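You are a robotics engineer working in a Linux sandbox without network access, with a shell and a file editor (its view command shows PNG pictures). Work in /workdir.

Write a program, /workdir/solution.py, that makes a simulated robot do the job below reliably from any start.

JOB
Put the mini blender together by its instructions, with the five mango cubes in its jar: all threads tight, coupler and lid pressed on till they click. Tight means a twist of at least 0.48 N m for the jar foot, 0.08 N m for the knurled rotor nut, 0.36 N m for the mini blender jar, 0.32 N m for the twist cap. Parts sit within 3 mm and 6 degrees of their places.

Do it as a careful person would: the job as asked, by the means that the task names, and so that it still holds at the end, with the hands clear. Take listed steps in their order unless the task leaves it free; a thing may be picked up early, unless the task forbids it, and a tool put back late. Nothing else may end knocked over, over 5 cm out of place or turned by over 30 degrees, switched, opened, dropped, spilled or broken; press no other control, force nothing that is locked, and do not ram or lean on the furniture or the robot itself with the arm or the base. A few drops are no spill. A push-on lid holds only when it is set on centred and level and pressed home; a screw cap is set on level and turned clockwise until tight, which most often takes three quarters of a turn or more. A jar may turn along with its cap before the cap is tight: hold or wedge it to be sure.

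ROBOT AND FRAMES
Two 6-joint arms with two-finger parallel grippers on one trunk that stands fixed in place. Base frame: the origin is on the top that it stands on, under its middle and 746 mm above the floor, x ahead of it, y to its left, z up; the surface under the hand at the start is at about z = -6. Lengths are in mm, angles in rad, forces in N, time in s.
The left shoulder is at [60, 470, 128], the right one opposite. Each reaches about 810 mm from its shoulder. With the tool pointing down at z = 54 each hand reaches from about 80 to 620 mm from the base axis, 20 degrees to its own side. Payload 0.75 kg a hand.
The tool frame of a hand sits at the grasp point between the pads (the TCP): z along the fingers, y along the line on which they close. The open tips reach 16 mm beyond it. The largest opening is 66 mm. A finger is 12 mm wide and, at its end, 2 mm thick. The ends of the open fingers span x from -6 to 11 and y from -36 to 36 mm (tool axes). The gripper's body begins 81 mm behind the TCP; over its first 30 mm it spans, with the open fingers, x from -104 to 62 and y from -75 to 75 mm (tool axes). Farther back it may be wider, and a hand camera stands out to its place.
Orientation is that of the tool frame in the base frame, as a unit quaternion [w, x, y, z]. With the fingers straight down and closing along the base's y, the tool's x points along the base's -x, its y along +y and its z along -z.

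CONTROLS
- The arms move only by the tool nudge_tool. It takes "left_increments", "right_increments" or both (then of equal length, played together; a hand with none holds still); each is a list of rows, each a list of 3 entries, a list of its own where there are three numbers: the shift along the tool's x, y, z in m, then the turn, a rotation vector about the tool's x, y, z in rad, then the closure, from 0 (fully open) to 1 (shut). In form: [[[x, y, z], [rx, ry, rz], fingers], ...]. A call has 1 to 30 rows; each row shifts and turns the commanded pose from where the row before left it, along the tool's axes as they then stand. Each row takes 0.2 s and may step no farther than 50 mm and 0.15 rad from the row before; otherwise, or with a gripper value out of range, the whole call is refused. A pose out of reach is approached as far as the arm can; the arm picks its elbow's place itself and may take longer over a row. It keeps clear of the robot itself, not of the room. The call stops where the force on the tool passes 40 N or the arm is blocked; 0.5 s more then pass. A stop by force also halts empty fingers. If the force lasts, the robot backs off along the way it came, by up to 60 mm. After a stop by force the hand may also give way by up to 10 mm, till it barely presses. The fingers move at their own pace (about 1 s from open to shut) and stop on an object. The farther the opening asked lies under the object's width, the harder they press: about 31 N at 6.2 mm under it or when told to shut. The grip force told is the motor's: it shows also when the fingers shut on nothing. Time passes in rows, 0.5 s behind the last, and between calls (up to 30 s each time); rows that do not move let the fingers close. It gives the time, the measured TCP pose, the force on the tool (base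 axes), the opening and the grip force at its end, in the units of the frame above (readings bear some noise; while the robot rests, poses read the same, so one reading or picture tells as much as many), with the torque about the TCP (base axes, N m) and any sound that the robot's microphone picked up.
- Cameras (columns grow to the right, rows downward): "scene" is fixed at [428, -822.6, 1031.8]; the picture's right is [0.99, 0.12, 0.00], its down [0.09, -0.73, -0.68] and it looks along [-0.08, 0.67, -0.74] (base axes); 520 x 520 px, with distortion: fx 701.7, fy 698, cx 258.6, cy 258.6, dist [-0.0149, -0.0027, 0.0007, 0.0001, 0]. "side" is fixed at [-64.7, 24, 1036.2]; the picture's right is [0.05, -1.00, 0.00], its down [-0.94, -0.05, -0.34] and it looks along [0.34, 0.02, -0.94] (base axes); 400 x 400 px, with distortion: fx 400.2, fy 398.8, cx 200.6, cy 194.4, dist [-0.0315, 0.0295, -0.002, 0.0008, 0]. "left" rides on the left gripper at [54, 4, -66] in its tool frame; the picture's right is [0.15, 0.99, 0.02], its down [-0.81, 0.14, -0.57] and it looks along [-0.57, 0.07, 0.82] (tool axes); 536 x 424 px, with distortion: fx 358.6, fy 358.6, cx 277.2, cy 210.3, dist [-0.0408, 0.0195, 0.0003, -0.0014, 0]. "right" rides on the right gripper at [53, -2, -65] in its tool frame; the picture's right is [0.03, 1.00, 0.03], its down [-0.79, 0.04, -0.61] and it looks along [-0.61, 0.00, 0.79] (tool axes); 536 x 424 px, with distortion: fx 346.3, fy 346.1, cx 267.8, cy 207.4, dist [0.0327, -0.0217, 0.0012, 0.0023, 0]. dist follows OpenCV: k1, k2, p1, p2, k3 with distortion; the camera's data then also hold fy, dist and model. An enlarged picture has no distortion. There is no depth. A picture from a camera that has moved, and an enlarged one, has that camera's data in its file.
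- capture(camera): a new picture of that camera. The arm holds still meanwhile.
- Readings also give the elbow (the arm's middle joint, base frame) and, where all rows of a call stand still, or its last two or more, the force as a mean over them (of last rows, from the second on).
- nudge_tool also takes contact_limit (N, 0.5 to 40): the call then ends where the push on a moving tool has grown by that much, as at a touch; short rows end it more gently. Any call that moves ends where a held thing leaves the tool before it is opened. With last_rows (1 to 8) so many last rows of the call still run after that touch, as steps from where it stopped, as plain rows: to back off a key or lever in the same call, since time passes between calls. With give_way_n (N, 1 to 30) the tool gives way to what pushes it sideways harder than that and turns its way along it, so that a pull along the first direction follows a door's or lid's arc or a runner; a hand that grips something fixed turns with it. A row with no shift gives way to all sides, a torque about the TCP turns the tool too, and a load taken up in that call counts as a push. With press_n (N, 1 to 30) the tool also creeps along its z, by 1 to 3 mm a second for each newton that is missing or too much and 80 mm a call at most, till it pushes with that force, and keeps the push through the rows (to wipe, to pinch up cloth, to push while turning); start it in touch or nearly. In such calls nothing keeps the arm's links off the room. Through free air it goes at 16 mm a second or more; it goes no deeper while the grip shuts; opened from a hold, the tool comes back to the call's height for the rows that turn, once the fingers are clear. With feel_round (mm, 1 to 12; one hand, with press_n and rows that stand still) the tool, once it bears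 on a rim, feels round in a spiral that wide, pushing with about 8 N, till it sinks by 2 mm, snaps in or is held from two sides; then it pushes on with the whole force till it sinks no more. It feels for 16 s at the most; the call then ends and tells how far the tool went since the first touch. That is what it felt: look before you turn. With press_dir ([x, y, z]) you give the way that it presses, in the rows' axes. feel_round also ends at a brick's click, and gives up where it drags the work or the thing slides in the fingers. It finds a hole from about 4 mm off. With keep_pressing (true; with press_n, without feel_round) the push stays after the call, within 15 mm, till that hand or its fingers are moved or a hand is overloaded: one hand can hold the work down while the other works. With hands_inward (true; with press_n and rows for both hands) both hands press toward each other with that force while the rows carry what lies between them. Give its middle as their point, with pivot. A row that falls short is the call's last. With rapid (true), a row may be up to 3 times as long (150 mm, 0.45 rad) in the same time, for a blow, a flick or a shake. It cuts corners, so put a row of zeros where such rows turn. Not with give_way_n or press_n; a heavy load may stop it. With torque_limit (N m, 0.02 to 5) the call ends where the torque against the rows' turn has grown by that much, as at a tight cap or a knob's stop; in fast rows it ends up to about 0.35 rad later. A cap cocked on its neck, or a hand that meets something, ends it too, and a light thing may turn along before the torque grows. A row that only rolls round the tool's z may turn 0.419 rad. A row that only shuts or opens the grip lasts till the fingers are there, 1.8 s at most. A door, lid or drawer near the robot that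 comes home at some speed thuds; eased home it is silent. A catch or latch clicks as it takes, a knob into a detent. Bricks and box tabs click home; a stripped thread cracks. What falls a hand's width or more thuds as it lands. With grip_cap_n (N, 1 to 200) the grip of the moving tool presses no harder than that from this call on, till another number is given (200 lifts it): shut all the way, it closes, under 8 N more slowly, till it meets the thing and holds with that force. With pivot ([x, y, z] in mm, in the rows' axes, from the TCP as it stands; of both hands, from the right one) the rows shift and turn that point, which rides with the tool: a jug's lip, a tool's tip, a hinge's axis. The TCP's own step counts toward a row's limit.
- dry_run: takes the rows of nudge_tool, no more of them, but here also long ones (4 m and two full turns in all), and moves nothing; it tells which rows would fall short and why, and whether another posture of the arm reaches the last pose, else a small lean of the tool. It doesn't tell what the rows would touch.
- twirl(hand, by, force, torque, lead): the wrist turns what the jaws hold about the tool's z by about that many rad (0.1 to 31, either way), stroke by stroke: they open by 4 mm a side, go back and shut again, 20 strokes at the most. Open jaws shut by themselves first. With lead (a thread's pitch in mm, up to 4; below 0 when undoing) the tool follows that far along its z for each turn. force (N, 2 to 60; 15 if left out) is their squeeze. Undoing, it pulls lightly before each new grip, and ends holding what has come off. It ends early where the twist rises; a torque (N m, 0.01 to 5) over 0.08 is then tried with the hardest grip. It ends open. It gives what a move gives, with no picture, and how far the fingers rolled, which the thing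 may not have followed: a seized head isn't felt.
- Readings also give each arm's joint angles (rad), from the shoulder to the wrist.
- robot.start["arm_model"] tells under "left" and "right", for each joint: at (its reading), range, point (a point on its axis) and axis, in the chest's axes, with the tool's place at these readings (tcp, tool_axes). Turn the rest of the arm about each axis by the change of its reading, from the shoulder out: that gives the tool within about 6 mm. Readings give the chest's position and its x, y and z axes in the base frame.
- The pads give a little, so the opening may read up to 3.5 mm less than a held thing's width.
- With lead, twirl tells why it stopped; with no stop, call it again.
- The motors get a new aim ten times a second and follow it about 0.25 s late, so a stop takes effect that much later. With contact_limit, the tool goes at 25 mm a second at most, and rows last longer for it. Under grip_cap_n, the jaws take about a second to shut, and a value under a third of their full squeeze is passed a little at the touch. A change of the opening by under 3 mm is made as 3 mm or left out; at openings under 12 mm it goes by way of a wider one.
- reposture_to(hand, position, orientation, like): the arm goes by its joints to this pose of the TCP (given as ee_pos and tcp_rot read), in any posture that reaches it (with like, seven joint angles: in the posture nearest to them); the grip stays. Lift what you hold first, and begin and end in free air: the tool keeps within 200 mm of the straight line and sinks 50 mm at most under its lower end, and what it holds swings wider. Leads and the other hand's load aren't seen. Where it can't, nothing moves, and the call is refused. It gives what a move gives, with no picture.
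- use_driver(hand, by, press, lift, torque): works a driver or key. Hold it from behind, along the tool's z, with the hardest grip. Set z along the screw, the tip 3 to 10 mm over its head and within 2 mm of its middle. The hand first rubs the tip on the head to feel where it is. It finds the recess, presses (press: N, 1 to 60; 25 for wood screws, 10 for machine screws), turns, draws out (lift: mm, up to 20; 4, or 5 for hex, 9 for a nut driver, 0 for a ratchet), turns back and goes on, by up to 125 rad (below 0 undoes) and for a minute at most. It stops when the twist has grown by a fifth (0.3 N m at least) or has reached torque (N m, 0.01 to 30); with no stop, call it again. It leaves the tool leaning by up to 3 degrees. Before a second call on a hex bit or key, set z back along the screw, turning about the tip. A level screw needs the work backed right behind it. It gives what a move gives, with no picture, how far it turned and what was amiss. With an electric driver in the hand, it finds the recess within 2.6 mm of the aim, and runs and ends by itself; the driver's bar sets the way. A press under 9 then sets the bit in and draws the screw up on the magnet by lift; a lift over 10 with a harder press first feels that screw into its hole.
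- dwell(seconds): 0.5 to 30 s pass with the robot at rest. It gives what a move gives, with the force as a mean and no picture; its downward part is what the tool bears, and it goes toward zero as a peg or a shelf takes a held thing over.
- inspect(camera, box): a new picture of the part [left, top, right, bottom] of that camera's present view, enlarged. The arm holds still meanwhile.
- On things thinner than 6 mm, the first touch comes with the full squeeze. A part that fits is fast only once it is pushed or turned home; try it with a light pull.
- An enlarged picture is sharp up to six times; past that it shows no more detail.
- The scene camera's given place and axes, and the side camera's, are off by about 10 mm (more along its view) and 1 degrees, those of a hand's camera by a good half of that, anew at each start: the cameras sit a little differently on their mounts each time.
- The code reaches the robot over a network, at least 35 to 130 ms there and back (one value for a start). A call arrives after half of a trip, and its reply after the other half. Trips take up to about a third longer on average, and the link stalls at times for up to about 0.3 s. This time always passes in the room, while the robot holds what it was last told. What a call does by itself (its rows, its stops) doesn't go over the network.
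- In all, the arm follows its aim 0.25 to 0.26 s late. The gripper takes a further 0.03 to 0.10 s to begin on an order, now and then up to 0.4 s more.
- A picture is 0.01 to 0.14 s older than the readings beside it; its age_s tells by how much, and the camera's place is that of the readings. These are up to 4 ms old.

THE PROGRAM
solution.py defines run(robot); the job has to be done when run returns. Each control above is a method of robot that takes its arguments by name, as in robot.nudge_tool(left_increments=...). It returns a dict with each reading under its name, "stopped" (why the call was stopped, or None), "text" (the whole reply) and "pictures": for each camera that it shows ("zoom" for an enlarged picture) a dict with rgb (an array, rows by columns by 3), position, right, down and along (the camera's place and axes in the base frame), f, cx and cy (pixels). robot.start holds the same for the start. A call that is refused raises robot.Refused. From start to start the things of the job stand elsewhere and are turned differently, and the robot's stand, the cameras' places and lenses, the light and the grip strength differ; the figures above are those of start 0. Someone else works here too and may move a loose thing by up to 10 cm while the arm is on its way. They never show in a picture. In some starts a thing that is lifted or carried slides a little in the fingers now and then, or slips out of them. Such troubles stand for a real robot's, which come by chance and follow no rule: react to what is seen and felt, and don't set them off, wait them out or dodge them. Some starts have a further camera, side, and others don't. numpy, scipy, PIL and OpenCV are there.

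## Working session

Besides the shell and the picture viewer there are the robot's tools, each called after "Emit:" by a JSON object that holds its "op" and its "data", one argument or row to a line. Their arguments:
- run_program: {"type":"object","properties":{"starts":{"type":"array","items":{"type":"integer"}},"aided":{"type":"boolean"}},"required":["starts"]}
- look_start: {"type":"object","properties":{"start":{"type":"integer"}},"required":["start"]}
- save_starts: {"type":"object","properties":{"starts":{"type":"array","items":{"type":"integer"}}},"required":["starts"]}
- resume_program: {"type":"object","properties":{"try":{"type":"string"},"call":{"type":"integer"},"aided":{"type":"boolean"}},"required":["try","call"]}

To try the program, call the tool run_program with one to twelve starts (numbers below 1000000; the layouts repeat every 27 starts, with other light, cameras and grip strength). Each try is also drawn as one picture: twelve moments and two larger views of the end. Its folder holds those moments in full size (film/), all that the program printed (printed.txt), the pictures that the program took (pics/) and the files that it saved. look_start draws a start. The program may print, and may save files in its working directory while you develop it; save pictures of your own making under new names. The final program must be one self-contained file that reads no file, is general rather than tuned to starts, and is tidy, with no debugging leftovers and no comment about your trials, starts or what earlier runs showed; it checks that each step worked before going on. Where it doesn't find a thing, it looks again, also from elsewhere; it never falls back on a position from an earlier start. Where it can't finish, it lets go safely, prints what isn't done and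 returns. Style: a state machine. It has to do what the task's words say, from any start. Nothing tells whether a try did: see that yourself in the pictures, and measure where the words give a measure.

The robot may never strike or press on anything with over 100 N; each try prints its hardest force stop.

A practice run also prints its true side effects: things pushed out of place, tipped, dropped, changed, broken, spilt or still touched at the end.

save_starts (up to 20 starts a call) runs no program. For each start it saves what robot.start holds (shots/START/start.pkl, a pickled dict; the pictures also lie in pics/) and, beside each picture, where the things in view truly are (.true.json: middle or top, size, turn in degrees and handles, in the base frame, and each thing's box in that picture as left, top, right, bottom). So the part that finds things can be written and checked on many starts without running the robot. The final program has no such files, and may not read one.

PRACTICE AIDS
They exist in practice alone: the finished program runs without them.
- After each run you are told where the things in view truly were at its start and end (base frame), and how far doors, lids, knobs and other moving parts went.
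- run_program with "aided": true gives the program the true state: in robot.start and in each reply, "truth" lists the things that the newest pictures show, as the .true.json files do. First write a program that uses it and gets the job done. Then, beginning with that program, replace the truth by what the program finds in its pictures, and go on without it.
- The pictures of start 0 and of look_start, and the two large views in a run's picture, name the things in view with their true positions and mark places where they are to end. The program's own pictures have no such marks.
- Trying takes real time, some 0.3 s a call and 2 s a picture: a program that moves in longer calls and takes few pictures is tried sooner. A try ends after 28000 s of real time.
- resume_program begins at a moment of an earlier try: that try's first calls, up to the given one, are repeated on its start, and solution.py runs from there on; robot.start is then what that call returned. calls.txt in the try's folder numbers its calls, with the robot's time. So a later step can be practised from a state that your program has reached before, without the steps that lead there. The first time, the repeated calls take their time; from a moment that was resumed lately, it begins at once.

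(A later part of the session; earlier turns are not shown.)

```bash
cd /workdir && wc -l src/*
```

```text
   63 src/dev0.py
  107 src/p00_head.py
  353 src/p10_vision.py
  226 src/p20_shapes.py
  229 src/p30_arm.py
  144 src/p40_survey.py
  124 src/p50_room.py
  141 src/p60_finder.py
  142 src/p70_plans.py
  373 src/p80_job.py
 1902 total
```

```bash
cd /workdir && cat src/p80_job*
```

```text
# ---------------------------------------------------------------- the job

MOST_TROUBLES = 8                           # for one part


class Job:
    """A state machine: each state is a method that returns the next one."""

    def __init__(self, robot):
        self.link = Link(robot)
        self.room = Room(self.link)
        self.finder, self.planner = Finder(self.room), Planner(self.room)
        self.to_do = list(STEPS)
        self.engaged = []                   # the holds whose fingers are at a part
        self.hold = None                    # the newest hold on the part in work
        self.in_hand = None                 # that part's pose in the tool frame
        self.centre = None                  # the point about which it is turned
        self.lost_cubes = 0
        self.begin_part()

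    def begin_part(self):
        self.thing = None                   # the part in work, where it was last let go or seen
        self.carried = False
        self.room.set_in = None
        self.turned = 0.0
        self.troubles = 0

    @property
    def part(self):
        return self.to_do[0]

    @property
    def arm(self):
        return self.hold.arm

    def work(self, state):
        while state:
            #D enter(self, state)
            try:
                state = state()
            except Trouble as trouble:
                print(f"{self.part.name}, {state.__name__}: {trouble}")
                self.troubles += 1
                if self.troubles >= MOST_TROUBLES:
                    state = self.finish
                elif state not in (self.calibrate, self.take_stock):
                    state = self.recover

    # ------------------------------------------------------------ handling

    def take(self, hold, frame):
        """Shut a hand on a part that stands still; returns the part's pose in the tool frame."""
        arm, part = hold.arm, hold.part
        arm.jaws = hold.loose
        self.room.travel(arm, backed(frame @ hold.tool, hold.way))
        seen = self.room.cameras[arm].look_for(part.shape.sized(self.room.scale), frame, 7)
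        if not seen.support:
            raise Trouble("it is not where it was")
        frame = upright(Estimate(frame, [1.5, 1.5, 1, 0.002, 0.002, 0.1]).refined(seen).frame)
        #D log('take', part.name, off(part, frame), round(seen.support, 2))
        tool = frame @ hold.tool
        arm.settle(backed(tool, hold.way - 8), 1.5, 3, 0.03)
        self.engaged.append(hold)
        for way in (6, 0):
            arm.move(backed(tool, way), 5)
            if arm.miss(backed(tool, way))[:3] @ tool[:3, 2] > 8:
                raise Trouble("the fingers met something")
            if way:
                arm.settle(backed(tool, way), 0.8, 1.2)
        #D before = arm.miss(tool)[:3]
        arm.grip(OPENING if hold.grip.inside else 0, hold.grip.force)
        #D log('  gripped', arm.opening, round(hold.opening, 1), before.round(1), arm.miss(tool)[:3].round(1))
        if not hold.is_shut_on_part():
            raise Trouble("the fingers missed it")
        centred = np.eye(3)[:2] if hold.grip.inside else tool[None, :3, 1]
        return inverse(arm.frame) @ shift(*-centred.T @ centred @ arm.miss(tool)[:3]) @ frame

    def let_go(self):
        """Open the hands that are at a part, and draw them back."""
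        holds, self.engaged, self.carried = self.engaged, [], False
        for hold in holds:
            hold.arm.relax()
        for hold in holds:
            hold.arm.load = hold.arm.load[:0]
            hold.arm.grip(hold.loose)
        for hold in holds[::-1]:
            hold.arm.anchor()
            hold.arm.move(backed(hold.arm.frame, hold.way), 6)

    def watch(self, arm):
        """Bring an arm's camera to look at the seat from beside the other hand's work."""
        seat, tip = self.room.seat(self.part), self.part.grips[0].tip
        busy = [(WORKSPACE, shift(*place + tip * UP)) for place in (seat[:3, 3], self.thing.place)]
        arm.jaws = OPENING
        return self.room.face(arm, seat[:3, 3] + 10 * UP, 320, 0.5, avoid=busy)

    def find_seat(self, arm):
        """Make sure with one arm's camera of where the blender stands."""
        room = self.room
        for _ in range(3):
            found = self.watch(arm).look_for(room.stack_shape(self.part), room.seat(self.part), 20)
            if found.support:
                room.base.frame = shift(*found.place[:2], room.base.place[2])
                #D log('seat', off(BASE, room.base.frame), round(found.support, 2))
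                return
            self.finder.find_base(arm)
        raise Trouble("its seat is not to be seen")

    def held(self):
        """Where the held part should be by now."""
        tool = self.arm.frame
        frame, lever = tool @ self.in_hand, np.eye(6)
        lever[:3, 3:] = np.cross(np.eye(3), frame[:3, 3] - apply(tool, TIP)).T
        return Estimate(frame, lever @ rotated(np.diag([2, 0.5, 2, 0.02, 0.05, 0.03]) ** 2, tool[:3, :3]) @ lever.T)

    def measure(self, expected, radius=6):
        """Where the part and its seat are, by both cameras."""
        room = self.room
        shape, stack = self.part.shape.sized(room.scale), room.stack_shape(self.part)
        seat = Estimate(room.seat(self.part), [4, 4, 1.2, 0.006, 0.006, 0.1])
        own, other = [[camera.look_for(shape, expected.frame, radius, 0.08, behind=[(stack, seat.frame)]),
                       camera.look_for(stack, seat.frame, radius + 4, behind=[(shape, expected.frame)])]
                      for camera in (room.cameras[self.arm], room.cameras[room.other[self.arm]])]
        part, seat = fused([expected.refined(own[0]), seat.refined(own[1])], other)
        room.base.frame = shift(*seat.place - self.part.seat * room.scale * UP)
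        #D measured(self, expected, own, other, part, seat)
        return part, seat

    def measure_held(self):
        """Bring the held part's pose in the hand up to date; returns its offset from its seat."""
        found, seat = self.measure(self.held())
        if not seat.support or not found.support:
            raise Trouble("it is not seen over its seat")
        self.in_hand = inverse(self.arm.frame) @ found.frame
        return found.place - seat.place

    def release(self):
        """Let the part go where it is set in; returns where it and its seat are seen then."""
        if self.hold in self.engaged:
            self.thing.frame = upright(self.held().frame)
            self.room.base.frame = shift(*self.thing.place[:2], self.room.base.place[2])
            if self.part.fastening == "lay":
                self.thing.frame[2, 3] = self.room.seat(self.part)[2, 3]
        self.let_go()
        found, seat = self.measure(Estimate(self.thing.frame, [4, 4, 4, 0.05, 0.05, 1]), 8)
        if not found.support:
            raise Trouble("it is not seen on its seat")
        self.thing.frame = upright(found.frame)
        return found, seat

    def turn(self, tools, **options):
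        """Turn the held part through these poses of the tool, pressing it down; returns why it stopped."""
        arm, before = self.arm, self.arm.frame
        stopped = arm.send(arm.route(tools), press=self.part.push, at=self.centre, **options)
        self.turned += (0.3 - rotvec(arm.frame[:3, :3] @ before[:3, :3].T)[2]) % (2 * np.pi) - 0.3
        if stopped and "torque" not in stopped:
            raise Trouble(stopped)
        return stopped

    # ------------------------------------------------------------ states

    def calibrate(self):
        room = self.room
        self.finder.find_mounts()
        self.finder.find_base(room.arms[0])
        for arm in room.arms:
            self.finder.survey_base(arm)
            room.park(arm)
        room.table = room.base.place[2]
        room.fixtures.append((LEAFLET, room.base.frame))
        return self.take_stock

    def take_stock(self):
        room = self.room
        self.finder.take_stock(self.to_do)
        if not any(thing.part is JAR for thing in room.loose):
            raise Trouble("the jar is not to be found")
        room.floor = TRAYS, shift(z=room.table)
        for thing in [thing for thing in room.loose if thing.part in (FOOT, LID)]:
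            for roll in (-1.2, 1.2):
                self.finder.calibrate_on(room.nearer_arm(thing.place), thing, (210, 0.05, roll), 18)
        room.base.frame = shift(*room.survey[room.base])
        return self.find

    def find(self):
        room, last_seen = self.room, [self.thing.place[:2]] if self.thing else []
        for _ in range(4):
            self.finder.take_stock([self.part], last_seen)
            things = [thing for thing in room.loose if thing.part is self.part]
            if not things:
                break
            self.thing = max(things, key=lambda thing: thing.score)
            if self.finder.locate(self.thing):
                return self.pick
            last_seen = [self.thing.place[:2]]
        if self.part is CUBE and self.lost_cubes >= self.to_do.count(CUBE):
            print("A cube that slipped is not on the table; it is taken to have fallen into the jar.")
            return self.go_on
        raise Trouble("it is not to be found")

    def pick(self):
        room = self.room
        self.hold = self.planner.for_picking(self.thing)
        self.find_seat(room.other[self.arm])
        self.in_hand = self.take(self.hold, self.thing.frame)
        room.loose.remove(self.thing)
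        self.carried = True
        self.arm.load = apply(self.in_hand, self.part.body.skin * room.scale)
        self.arm.move(raised(self.arm.frame, 30), 8)
        return self.fill if self.part is CUBE else self.place

    def place(self):
        """Line the held part up over its seat, and lower it till it bears on it."""
        room, arm, part = self.room, self.arm, self.part
        turn = self.planner.for_placing(self.hold)

        def above(height):
            return raised(room.seat(part) @ turn @ inverse(self.in_hand), height * room.scale)

        room.travel(arm, above(part.entry + 22))
        self.measure_held()
        for _ in range(4):
            arm.move(above(part.entry + 4), 5)
            arm.settle(above(part.entry + 4), 0.6 * part.play)
            if np.hypot(*self.measure_held()[:2]) < part.play:
                break
        self.link.heard = ""
        loosely = part.rests == part.entry
        for height in np.arange(part.rests - (0 if loosely else 5), part.entry + 2, 5)[::-1]:
            arm.move(above(height), 2)
            reached = -arm.miss(above(0))[2] / room.scale
            #D log('  lower', round(height, 1), 'reached', round(reached, 1), arm.miss(above(0))[:2].round(1), truly(part).split(' yaw')[0])
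            if reached > height + 7:
                break
        offset = self.measure_held()
        highest = part.rests + 4 if loosely else (part.rests + part.entry) / 2 + 0.5
        if np.hypot(*offset[:2]) > 2 * part.play or offset[2] > highest:
            raise Trouble("it does not go in")
        self.carried, room.set_in, self.thing.frame = False, self.thing, upright(self.held().frame)
        return getattr(self, part.fastening) if self.hold.turns else self.regrip

    def lay(self):
        return self.check

    def press(self):
        arm, joints = self.arm, self.arm.joints
        for force in (12, 20, 26, 32):
            if "snap" in self.link.heard or arm.send([joints], 3, 0, force, self.held().place):
                break
            #D log('  press', force, self.link.heard, arm.reading('wrist_force'), (self.held().frame - self.room.seat(self.part))[:3, 3])
        if "snap" not in self.link.heard:
            raise Trouble("it does not click")
        return self.check

    def screw(self):
        """One brisk stroke, which ends where the twist rises."""
        arm, part = self.arm, self.part
        self.centre = apply(arm.frame @ self.in_hand, self.hold.grip.tip * UP)
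        arm.go([arm.joints], eager=0, press=part.push, at=self.centre)
        if part is CAP and len(self.engaged) == 1:
            steadying = self.planner.for_steadying(LID, self.hold, self.planner.stroke(arm, self.centre, part.turn))
            self.take(steadying, self.room.seat(LID))
        stroke = self.planner.stroke(arm, self.centre, 2 * np.pi, NOTCH if part is NUT else NOTCH / 2)
        stopped = self.turn(stroke, torque_limit=max(part.twist / 4, 0.06))
        #D log('  stroke', len(stroke), stopped, 'turned', round(np.degrees(self.turned)), 'M', arm.reading('torque'), arm.opening, (self.held().frame - self.room.seat(part))[:3, 3].round(1), truly(part))
        if self.turned > 1.3 * part.turn + 4:
            self.turned = 0.0
            raise Trouble("it does not get tight")
        return self.tighten if stopped else self.regrip

    def tighten(self):
        """Turn on in small steps till the twist is surely high enough, or stays high."""
        arm, twists = self.arm, []
        friction = 0.05 + 0.25 * abs(np.sin(self.hold.lean))       # what the joints may add to the reading
        arm.go([arm.joints], eager=0, press=self.part.push, at=self.centre)
        for tool in self.planner.stroke(arm, self.centre, 0.9, NOTCH / 4):
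            self.turn([tool], rest=0)
            twists.append(arm.reading("torque")[2] - self.part.twist)
            #D TW.append((round(twists[-1] + self.part.twist, 2).item(), round(np.degrees(self.turned))))
            if twists[-1] > friction or np.sum(np.greater(twists, 0)) > 8:
                #D log('  tight', TW, arm.opening, truly(self.part)); TW.clear()
                return self.check
            if len(twists) > 5 and max(twists[-6:]) < -self.part.twist / 2:
                #D log('  loose', TW, arm.opening, truly(self.part)); TW.clear()
                return self.screw
        #D log('  not tight', TW, arm.opening, truly(self.part)); TW.clear()
        return self.regrip

    def regrip(self):
        self.release()
        watcher = self.room.other[self.arm]
        self.hold = self.planner.for_turning(self.part, self.thing.frame, max(self.part.turn - self.turned, 1.2))
        self.in_hand = inverse(self.hold.tool)
        if self.arm is watcher:
            self.watch(self.room.other[watcher])
        self.in_hand = self.take(self.hold, self.thing.frame)
        return getattr(self, self.part.fastening)

    def check(self):
        found, seat = self.release()
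        aside = apart(found.place, seat.place) if seat.support else 0
        if aside > 3 or found.place[2] - seat.place[2] > 2.5 or tilt_of(found.frame) > 0.1:
            raise Trouble("it does not sit right")
        self.room.built.append(self.part)
        return self.go_on

    def fill(self):
        """Lower a cube into the jar and let it go there."""
        room, arm = self.room, self.arm
        opening = self.hold.opening + 6
        mouth = self.planner.for_filling(arm, opening)
        room.travel(arm, backed(room.seat(JAR) @ mouth.tool, mouth.way + 15))
        if not self.measure(self.held())[1].support:
            raise Trouble("the jar is not where it was")
        tool = room.seat(JAR) @ mouth.tool
        arm.settle(backed(tool, mouth.way), 1.5, 3, 0.03)
        arm.move(tool, 6)
        if not self.hold.is_shut_on_part():
            raise Trouble("it is no longer in the fingers")
        self.hold.loose, self.hold.way = opening, mouth.way
        self.let_go()
        return self.go_on

    def go_on(self):
        self.to_do.pop(0)
        self.begin_part()
        return self.find if self.to_do else self.finish

    def recover(self):
        """Get back to a state from which the part in work can be tried again."""
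        if self.carried:
            self.arm.relax()
            self.arm.move(raised(self.arm.frame, 35), 6)
            if self.hold.is_shut_on_part():
                self.find_seat(self.room.other[self.arm])
                return self.fill if self.part is CUBE else self.place
            self.thing.frame = self.held().frame
            self.lost_cubes += self.part is CUBE
        self.let_go()
        on_blender = self.thing and apart(self.thing.place, self.room.base.place) < BASE.girth
        return self.review if on_blender and self.part is not CUBE else self.find

    def review(self):
        """See whether the part, which no hand holds, is on its seat."""
        room, part = self.room, self.part
        room.set_in, self.thing.frame = self.thing, room.seat(part)
        room.park(self.arm)
        self.find_seat(room.other[self.arm])
        self.thing.frame = room.seat(part)
        if self.finder.locate(self.thing) and apart(self.thing.place, room.base.place) < 5:
            return self.check if part.fastening == "lay" else self.regrip
        room.set_in = None
        return self.find

    def finish(self):
        """Put down what is still held, take the hands away and tell what is left."""
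        room = self.room
        try:
            if self.carried:
                tool = self.thing.frame @ inverse(self.in_hand)
                room.travel(self.arm, raised(tool, 30))
                self.arm.move(tool, 5)
            self.let_go()
            for arm in room.arms:
                room.park(arm)
        except Trouble as trouble:
            print(f"The hands could not be taken away: {trouble}")
        print("Not done: " + ", ".join(part.name for part in self.to_do) if self.to_do else "The blender is together.")


def run(robot):
    job = Job(robot)
    job.work(job.calibrate)
```

```bash
cd /workdir && cat src/p00_head.py src/p20_shapes.py
```

```text
"""Assemble the mini blender with two arms, guided by the hand cameras."""
from copy import copy
from functools import lru_cache
from itertools import product
from typing import NamedTuple

import cv2
import numpy as np
from scipy.linalg import block_diag
from scipy.spatial import ConvexHull
from scipy.spatial.transform import Rotation

HANDS = ("left", "right")
X_AXIS, Y_AXIS, UP = np.eye(3)


# ---------------------------------------------------------------- geometry (mm, rad)

def rot(vector):
    return Rotation.from_rotvec(np.asarray(vector, float)).as_matrix()


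def rotvec(matrix):
    return Rotation.from_matrix(matrix).as_rotvec()


def unit(vector):
    return vector / (np.linalg.norm(vector, axis=-1, keepdims=True) + 1e-12)


def wrap(angle, period=2 * np.pi):
    return (angle + period / 2) % period - period / 2


def bearing(vector):
    return np.arctan2(vector[1], vector[0])


def heading(angle):
    return np.array([np.cos(angle), np.sin(angle), 0.0])


def pose(rotation=None, position=(0, 0, 0)):
    frame = np.eye(4)
    frame[:3, 3] = position
    if rotation is not None:
        frame[:3, :3] = rotation
    return frame


def inverse(frame):
    return pose(frame[:3, :3].T, -frame[:3, :3].T @ frame[:3, 3])


def apply(frame, points):
    return np.asarray(points, float) @ frame[:3, :3].T + frame[:3, 3]


def shift(x=0.0, y=0.0, z=0.0):
    return pose(None, (x, y, z))


def spin(angle):
    return pose(rot(angle * UP))


def motion(twist):
    """The small motion with this shift and rotation vector."""
    return pose(rot(twist[3:]), twist[:3])


def twist_of(frame):
    return np.r_[frame[:3, 3], rotvec(frame[:3, :3])]


def swing(start, end):
    """The shortest rotation that takes one direction to another."""
    normal = np.cross(start, end)
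    return rot(unit(normal) * np.arctan2(np.linalg.norm(normal), start @ end))


def turned(frame, centre, angle):
    """A pose turned clockwise about the upright axis through a point."""
    return shift(*centre) @ spin(-angle) @ shift(*-centre) @ frame


def raised(frame, height):
    return shift(z=height) @ frame


def apart(first, second):
    """The level distance between two points."""
    return np.hypot(first[0] - second[0], first[1] - second[1])


def ball(centre, radius):
    return centre + radius * np.vstack([np.eye(3), -np.eye(3)])


def tilt_of(frame):
    return np.arccos(np.clip(frame[2, 2], -1, 1))


def upright(frame):
    return pose(swing(frame[:3, 2], UP) @ frame[:3, :3], frame[:3, 3])


# ---------------------------------------------------------------- the hand

OPENING = 66.0
TIP = np.array([3.8, 0.0, 16.0])            # between the fingertips, in the tool frame


def tool_axes(yaw, lean=0.0):
    """Fingers down and closing level, the camera looking toward yaw, the tips swung that way by lean."""
    return rot(yaw * UP) @ rot(-lean * Y_AXIS) @ np.diag([-1.0, 1.0, -1.0])


def tool_at(tip, axes):
    return pose(axes, tip - axes @ TIP)


def backed(tool, way=40.0):
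    return tool @ shift(z=-way)


def cuboid(low, high):
    return np.stack(np.meshgrid(*zip(low, high)), -1).reshape(-1, 3).astype(float)


def drum(radius, bottom, top, sides=48):
    return np.array([radius * heading(2 * np.pi * k / sides) + z * UP for k in range(sides) for z in (bottom, top)])


def finger_corners(opening, side):
    """One finger in the tool frame: four corners for each section, from its tip to its root."""
    sections = [(16, -1.1, 8.65, -0.25, 1.3), (-24, -16.2, 16.75, 4.1, 18.7), (-55, -27, 26, 6, 29),
                (-80, -16, 22, 6, 28)]
    return np.array([(x, side * (y + opening / 2), z) for z, x0, x1, y0, y1 in sections
                     for x, y in ((x0, y0), (x1, y0), (x1, y1), (x0, y1))])


def fingers_outline(opening):
    """The fingers' outline as the hand's own camera sees it."""
    lines = []
    for side in (1, -1):
        chain = finger_corners(opening, side)[[6, 2, 1, 0, 4]][::side]
        lines += [(start, end, LIGHTER) for start, end in zip(chain, chain[1:])]
    return Shape(lines=lines, faint=0.01)


@lru_cache(maxsize=None)
def fingers(opening):
    return [Block(finger_corners(opening, side), 1.0) for side in (1, -1)]


def spread_in_bore(radius, depth, lean, farthest=40.0):
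    """How far ahead of a bore's axis the fingertips have most room at a depth, and the opening that fills it."""
    corners = finger_corners(0, 1)
    outer = (np.linspace(corners[[2, 3]], corners[[6, 7]], 41), np.linspace(corners[[6, 7]], corners[[10, 11]], 32))
    points = (np.vstack(outer).reshape(-1, 3) - TIP) @ tool_axes(0, lean).T
    points = points[points[:, 2] < depth]
    ahead = np.linspace(-farthest, farthest, 161)
    room = (np.sqrt(np.maximum(radius ** 2 - (points[:, 0] + ahead[:, None]) ** 2, 0)) - points[:, 1]).min(1)
    return ahead[room.argmax()], 2 * room.max()


HAND_BODY = [Block(cuboid((-20, -76, -106), (36, 76, -80))),        # the fingers' rail
             Block(cuboid((-108, -23, -134), (-28, 23, -92))),      # the housing on its back
             Block(cuboid((30, -12, -92), (64, 12, -68))),          # the camera
             Block(cuboid((-32, -32, -235), (28, 32, -106)))]       # the wrist


# ---------------------------------------------------------------- the parts at their mean size

class Grip(NamedTuple):
    """A way to take a part, with the fingers closing along its y or spreading in a bore."""

    width: float                            # of what lies between the fingers, or of the bore
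    tip: float                              # the fingertips' height on the part
    top: float                              # the upper edge of the gripped faces
    yaws: tuple = tuple(range(0, 360, 5))   # the turns of the hand about the part that will do, in degrees
    aside: float = 0.0                      # how far from the part's axis it is taken
    spare: float = 14.0                     # the room left for the fingers to come in
    force: float = 200.0
    inside: bool = False
    leans: tuple = (-1.0, 1.0)              # the least and the most that the hand may lean
    drawback: float = 0.0                   # against the part's other grips

    def hold(self, lean, scale):
        """The tool's pose on the part, and the opening that it is held with."""
        tip = self.tip * scale + 4.9 * abs(np.sin(lean))
        depth = self.top * scale - tip
        ahead, opening = depth / 2 * np.tan(lean), self.width * scale
        if self.inside:
            ahead, opening = spread_in_bore(opening / 2, depth, lean)
        return tool_at(np.array([ahead, self.aside * scale, tip]), tool_axes(0, lean)), opening

    def loosened(self, opening):
        return float(np.clip(opening + (-self.spare if self.inside else self.spare), 0, OPENING))


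class Part:
    """A kind of part. Heights are those of its bottom.

    grips:   those that it is carried with
    turning: those that it is turned with, if others
    seat:    above the base's bottom, once it is home
    rests:   above that, when it is set in but not yet fastened
    entry:   above that, when it has missed its opening
    play:    how far off its axis it may be set in
    levels:  above the table, about where it may lie
    twist:   the torque (N m) that makes it tight, with some to spare
    turn:    about how far (rad) it has to be turned
    push:    the force (N) that holds the blender down meanwhile
    carries: whether the next parts are lined up by it
    sure:    the share of its edges that nothing else bears out
    landmark: the edges by which it is first picked out
    """

    def __init__(self, name, shape, outline, grips=(), turning=(), seat=0.0, rests=0.0, entry=0.0, play=1.2,
                 levels=(6,), fastening="lay", twist=0.0, turn=0.0, push=0.0, carries=False, sure=0.65, landmark=None):
        self.name, self.shape, self.levels = name, shape, levels
        self.grips, self.turning = grips, turning or grips
        self.body, self.height = Block(outline), outline[:, 2].max()
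        self.swept = Block(np.vstack([apply(spin(k * np.pi / 6), outline) for k in range(12)]))
        self.girth, self.sure, self.landmark = outline[:, 1].max(), sure, landmark or shape
        self.seat, self.rests, self.entry, self.play = seat, rests, entry, play
        self.fastening, self.twist, self.turn, self.push, self.carries = fastening, twist, turn, push, carries


def section(*corners):
    return [start + end for start, end in zip(corners, corners[1:])]


def strip(start, end, half_width, heights, turn=0.0, sides=(0, 1, 2, 3)):
    """The sides of a rectangle that runs outward along x, turned about z."""
    corners = apply(spin(turn), [(start, -half_width, heights[0]), (end, -half_width, heights[1]),
                                 (end, half_width, heights[1]), (start, half_width, heights[0])])
    return [(corners[i], corners[(i + 1) % 4], ANY) for i in sides]


def rounded(low, high, radius):
    """The corners of a cuboid with rounded edges."""
    out = unit(np.array(list(product((-1, -0.5, -0.01, 0.01, 0.5, 1), repeat=3))))
    return np.where(out > 0, np.subtract(high, radius), np.add(low, radius)) + radius * out


BASE = Part(
    "base",
    Shape(walls=section((0, 84.6), (35.9, 84.6), (37.9, 96.2), (43.8, 96.2), (45.1, 84.6), (52, 83), (58, 72),
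                        (61.7, 55), (67.3, 18), (67.3, 8)),
          rings=[(43.8, 96.2, ANY), (37.9, 96.2, ANY), (45.1, 84.6, LIGHTER), (35.9, 84.6, -LIGHTER),
                 (3.65, 92.1, REDDER), (67.3, 8, ANY)]),
    np.vstack([drum(78, 0, 55, 12), drum(48, 0, 97, 12)]), carries=True)
COUPLER = Part(
    "coupler",
    Shape(walls=section((0, 11.9), (12.5, 11.9), (12.5, 0)),
          rings=[(12.5, 11.9, ANY), (12.5, 0, ANY)],
          lines=[line for k in range(6) for line in strip(5.35, 11.95, 1.37, (15.25, 15.25), k * np.pi / 3)],
          period=np.pi / 3),
    drum(13, 0, 15.3, 12), [Grip(25, 4.5, 11.9)], seat=85.3, rests=1.2, entry=6.8, play=0.8,
    fastening="press", sure=0.76)
FOOT = Part(
    "jar foot",
    Shape(walls=section((0, 50), (2.9, 49), (2.9, 25), (7.4, 25), (7.4, 22.2), (37, 22.2), (37, 33), (38.8, 37.5),
                        (41.1, 37.5), (40.5, 17), (35.6, 11), (35.6, 0)),
          rings=[(41.1, 37.5, ANY), (38.8, 37.5, ANY), (29, 22.2, -LIGHTER), (7.4, 25, ANY), (40.5, 17, ANY),
                 (35.6, 0, LIGHTER)],
          flanks=[(2.9, 27, 2.9, 48, ANY)]),
    np.vstack([drum(42, 0, 37.5, 12), [(0, 0, 50)]]), [Grip(76, 24.5, 37.5, inside=True, leans=(0.4, 1))],
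    seat=87, rests=1.4, entry=10.9, fastening="screw", twist=0.56, turn=1.9, push=18, carries=True)
ROTOR = Part(
    "rotor",
    Shape(walls=section((3.3, 15.4), (8.7, 15.4), (8.7, 0)),
          rings=[(8.7, 15.4, ANY), (3.3, 15.4, LIGHTER)],
          lines=[line for turn in (0, np.pi) for line in strip(8.7, 24.3, 3.55, (8.6, 13.8), turn, (0, 1, 2))
                 + strip(8.7, 25.8, 3.55, (2.2, 2.2), turn + np.pi / 2, (0, 1, 2))],
          period=np.pi),
    drum(26, 0, 15.4, 12), [Grip(17.4, 5.5, 15.4, (0, 20, 160, 180, 200, 340))],
    seat=112.4, entry=23.5, play=0.8, sure=0.72)
NUT = Part(
    "rotor nut",
    Shape(walls=section((0, 15.9), (5.2, 15.9), (8.9, 13.3), (9.1, 0)),
          rings=[(8.85, 13.3, ANY), (5.15, 15.9, ANY), (9, 0, -WARMER)],
          flanks=[(9, 0, 8.85, 13.3, -WARMER)]),
    drum(9.5, 0, 15.9, 12), [Grip(18.2, 4, 13.3, force=27)], seat=128, rests=6.3, entry=8.3,
    fastening="screw", play=0.8, twist=0.11, turn=43, push=8, sure=0.7)
RING = Part(
    "sealing ring",
    Shape(walls=section((30.1, 0), (30.1, 4), (36.2, 4), (36.2, 0)),
          rings=[(36.2, 4, ANY), (36.2, 0, -WARMER), (30.1, 4, ANY), (30.1, 0, WARMER)]),
    drum(37, 0, 4, 12), [Grip(6.1, -1, 4, (75, 90, 105, 255, 270, 285), aside=33.2, spare=9)],
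    seat=109.1, rests=17, entry=17, levels=(28, 4))
MOUTH = [Grip(82.4, 103, 130, spare=16, inside=True), Grip(82.4, 112, 130, spare=16, inside=True, drawback=0.5)]
JAR_RIM = [(44.25, 130, -LIGHTER), (41.35, 130, LIGHTER)]
JAR = Part(
    "jar",
    Shape(rings=JAR_RIM + [(35.6, 0, ANY), (32.5, 0, ANY)],
          flanks=[(42.2, 40, 44.25, 128, ANY)],
          rods=[((47, 0, 113), (62, 0, 113), 6, LIGHTER), ((76.4, 0, 98), (76.4, 0, 72), 6, LIGHTER),
                ((62, 0, 55.3), (47, 0, 55.3), 6, LIGHTER)],
          period=2 * np.pi, enough=0.35),
    np.vstack([drum(45, 0, 130, 12), cuboid((70, -6, 50), (83, 6, 119))]),
    [Grip(3, 114, 130, tuple(side * np.arange(-40, 221, 5)), aside=side * 42.7, spare=18) for side in (1, -1)],
    [grip._replace(leans=(-0.3, 0.6)) for grip in MOUTH],
    seat=113.1, rests=3.3, entry=9.7, fastening="screw", twist=0.45, turn=5.4, push=14, carries=True, sure=0.5,
    landmark=Shape(rings=JAR_RIM))
CUBE = Part(
    "mango cube",
    Shape(lumps=[(rounded((-9.6, -9.6, 0), (9.6, 9.6, 20.2), 3), -(REDDER + WARMER + LIGHTER / 2) / 1.4)],
          period=np.pi / 2, enough=0.45, vague=0.4, faint=0.015),
    cuboid((-10.4, -10.4, 0), (10.4, 10.4, 20.7)), [Grip(20.5, 7, 20.7, (0, 90, 180, 270), force=4)],
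    seat=JAR.seat + JAR.height, fastening="fill", sure=0.55)
LID = Part(
    "lid",
    Shape(walls=section((21.9, 5), (21.9, 30.8), (26.5, 30.8), (26.8, 14.4), (47.13, 14.4), (47.13, 9.9), (40, 9.9),
                        (40, 0)),
          rings=[(47.13, 14.4, ANY), (47.13, 9.9, LIGHTER), (26.5, 30.8, ANY), (21.9, 30.8, ANY), (26.8, 14.4, ANY)]),
    np.vstack([drum(48, 0, 14.4, 12), drum(27, 0, 30.8, 12)]), [Grip(53, 17.5, 30.8)],
    seat=233.6, rests=1.5, entry=9.5, fastening="press", carries=True)
CAP = Part(
    "twist cap",
    Shape(lumps=[(drum(25, 10.3, 13.5), -LIGHTER), (drum(19.9, 0, 10.3), -LIGHTER),
                 (rounded((-20, -3.8, 13.5), (20, 3.8, 26.8), 1.2), -LIGHTER)],
          period=np.pi, enough=0.4),
    np.vstack([drum(25.5, 0, 13.5, 12), cuboid((-20, -4, 13), (20, 4, 26.8))]),
    [Grip(7.6, 15.5, 26.8, (0, 180)), Grip(39.5, 15.5, 26.8, (90, 270), spare=12, drawback=0.5)],
    seat=254.8, rests=3, entry=9.6, fastening="screw", twist=0.38, turn=1.9, push=10, sure=0.52)

STEPS = [COUPLER, FOOT, ROTOR, NUT, RING, JAR] + [CUBE] * 5 + [LID, CAP]
```

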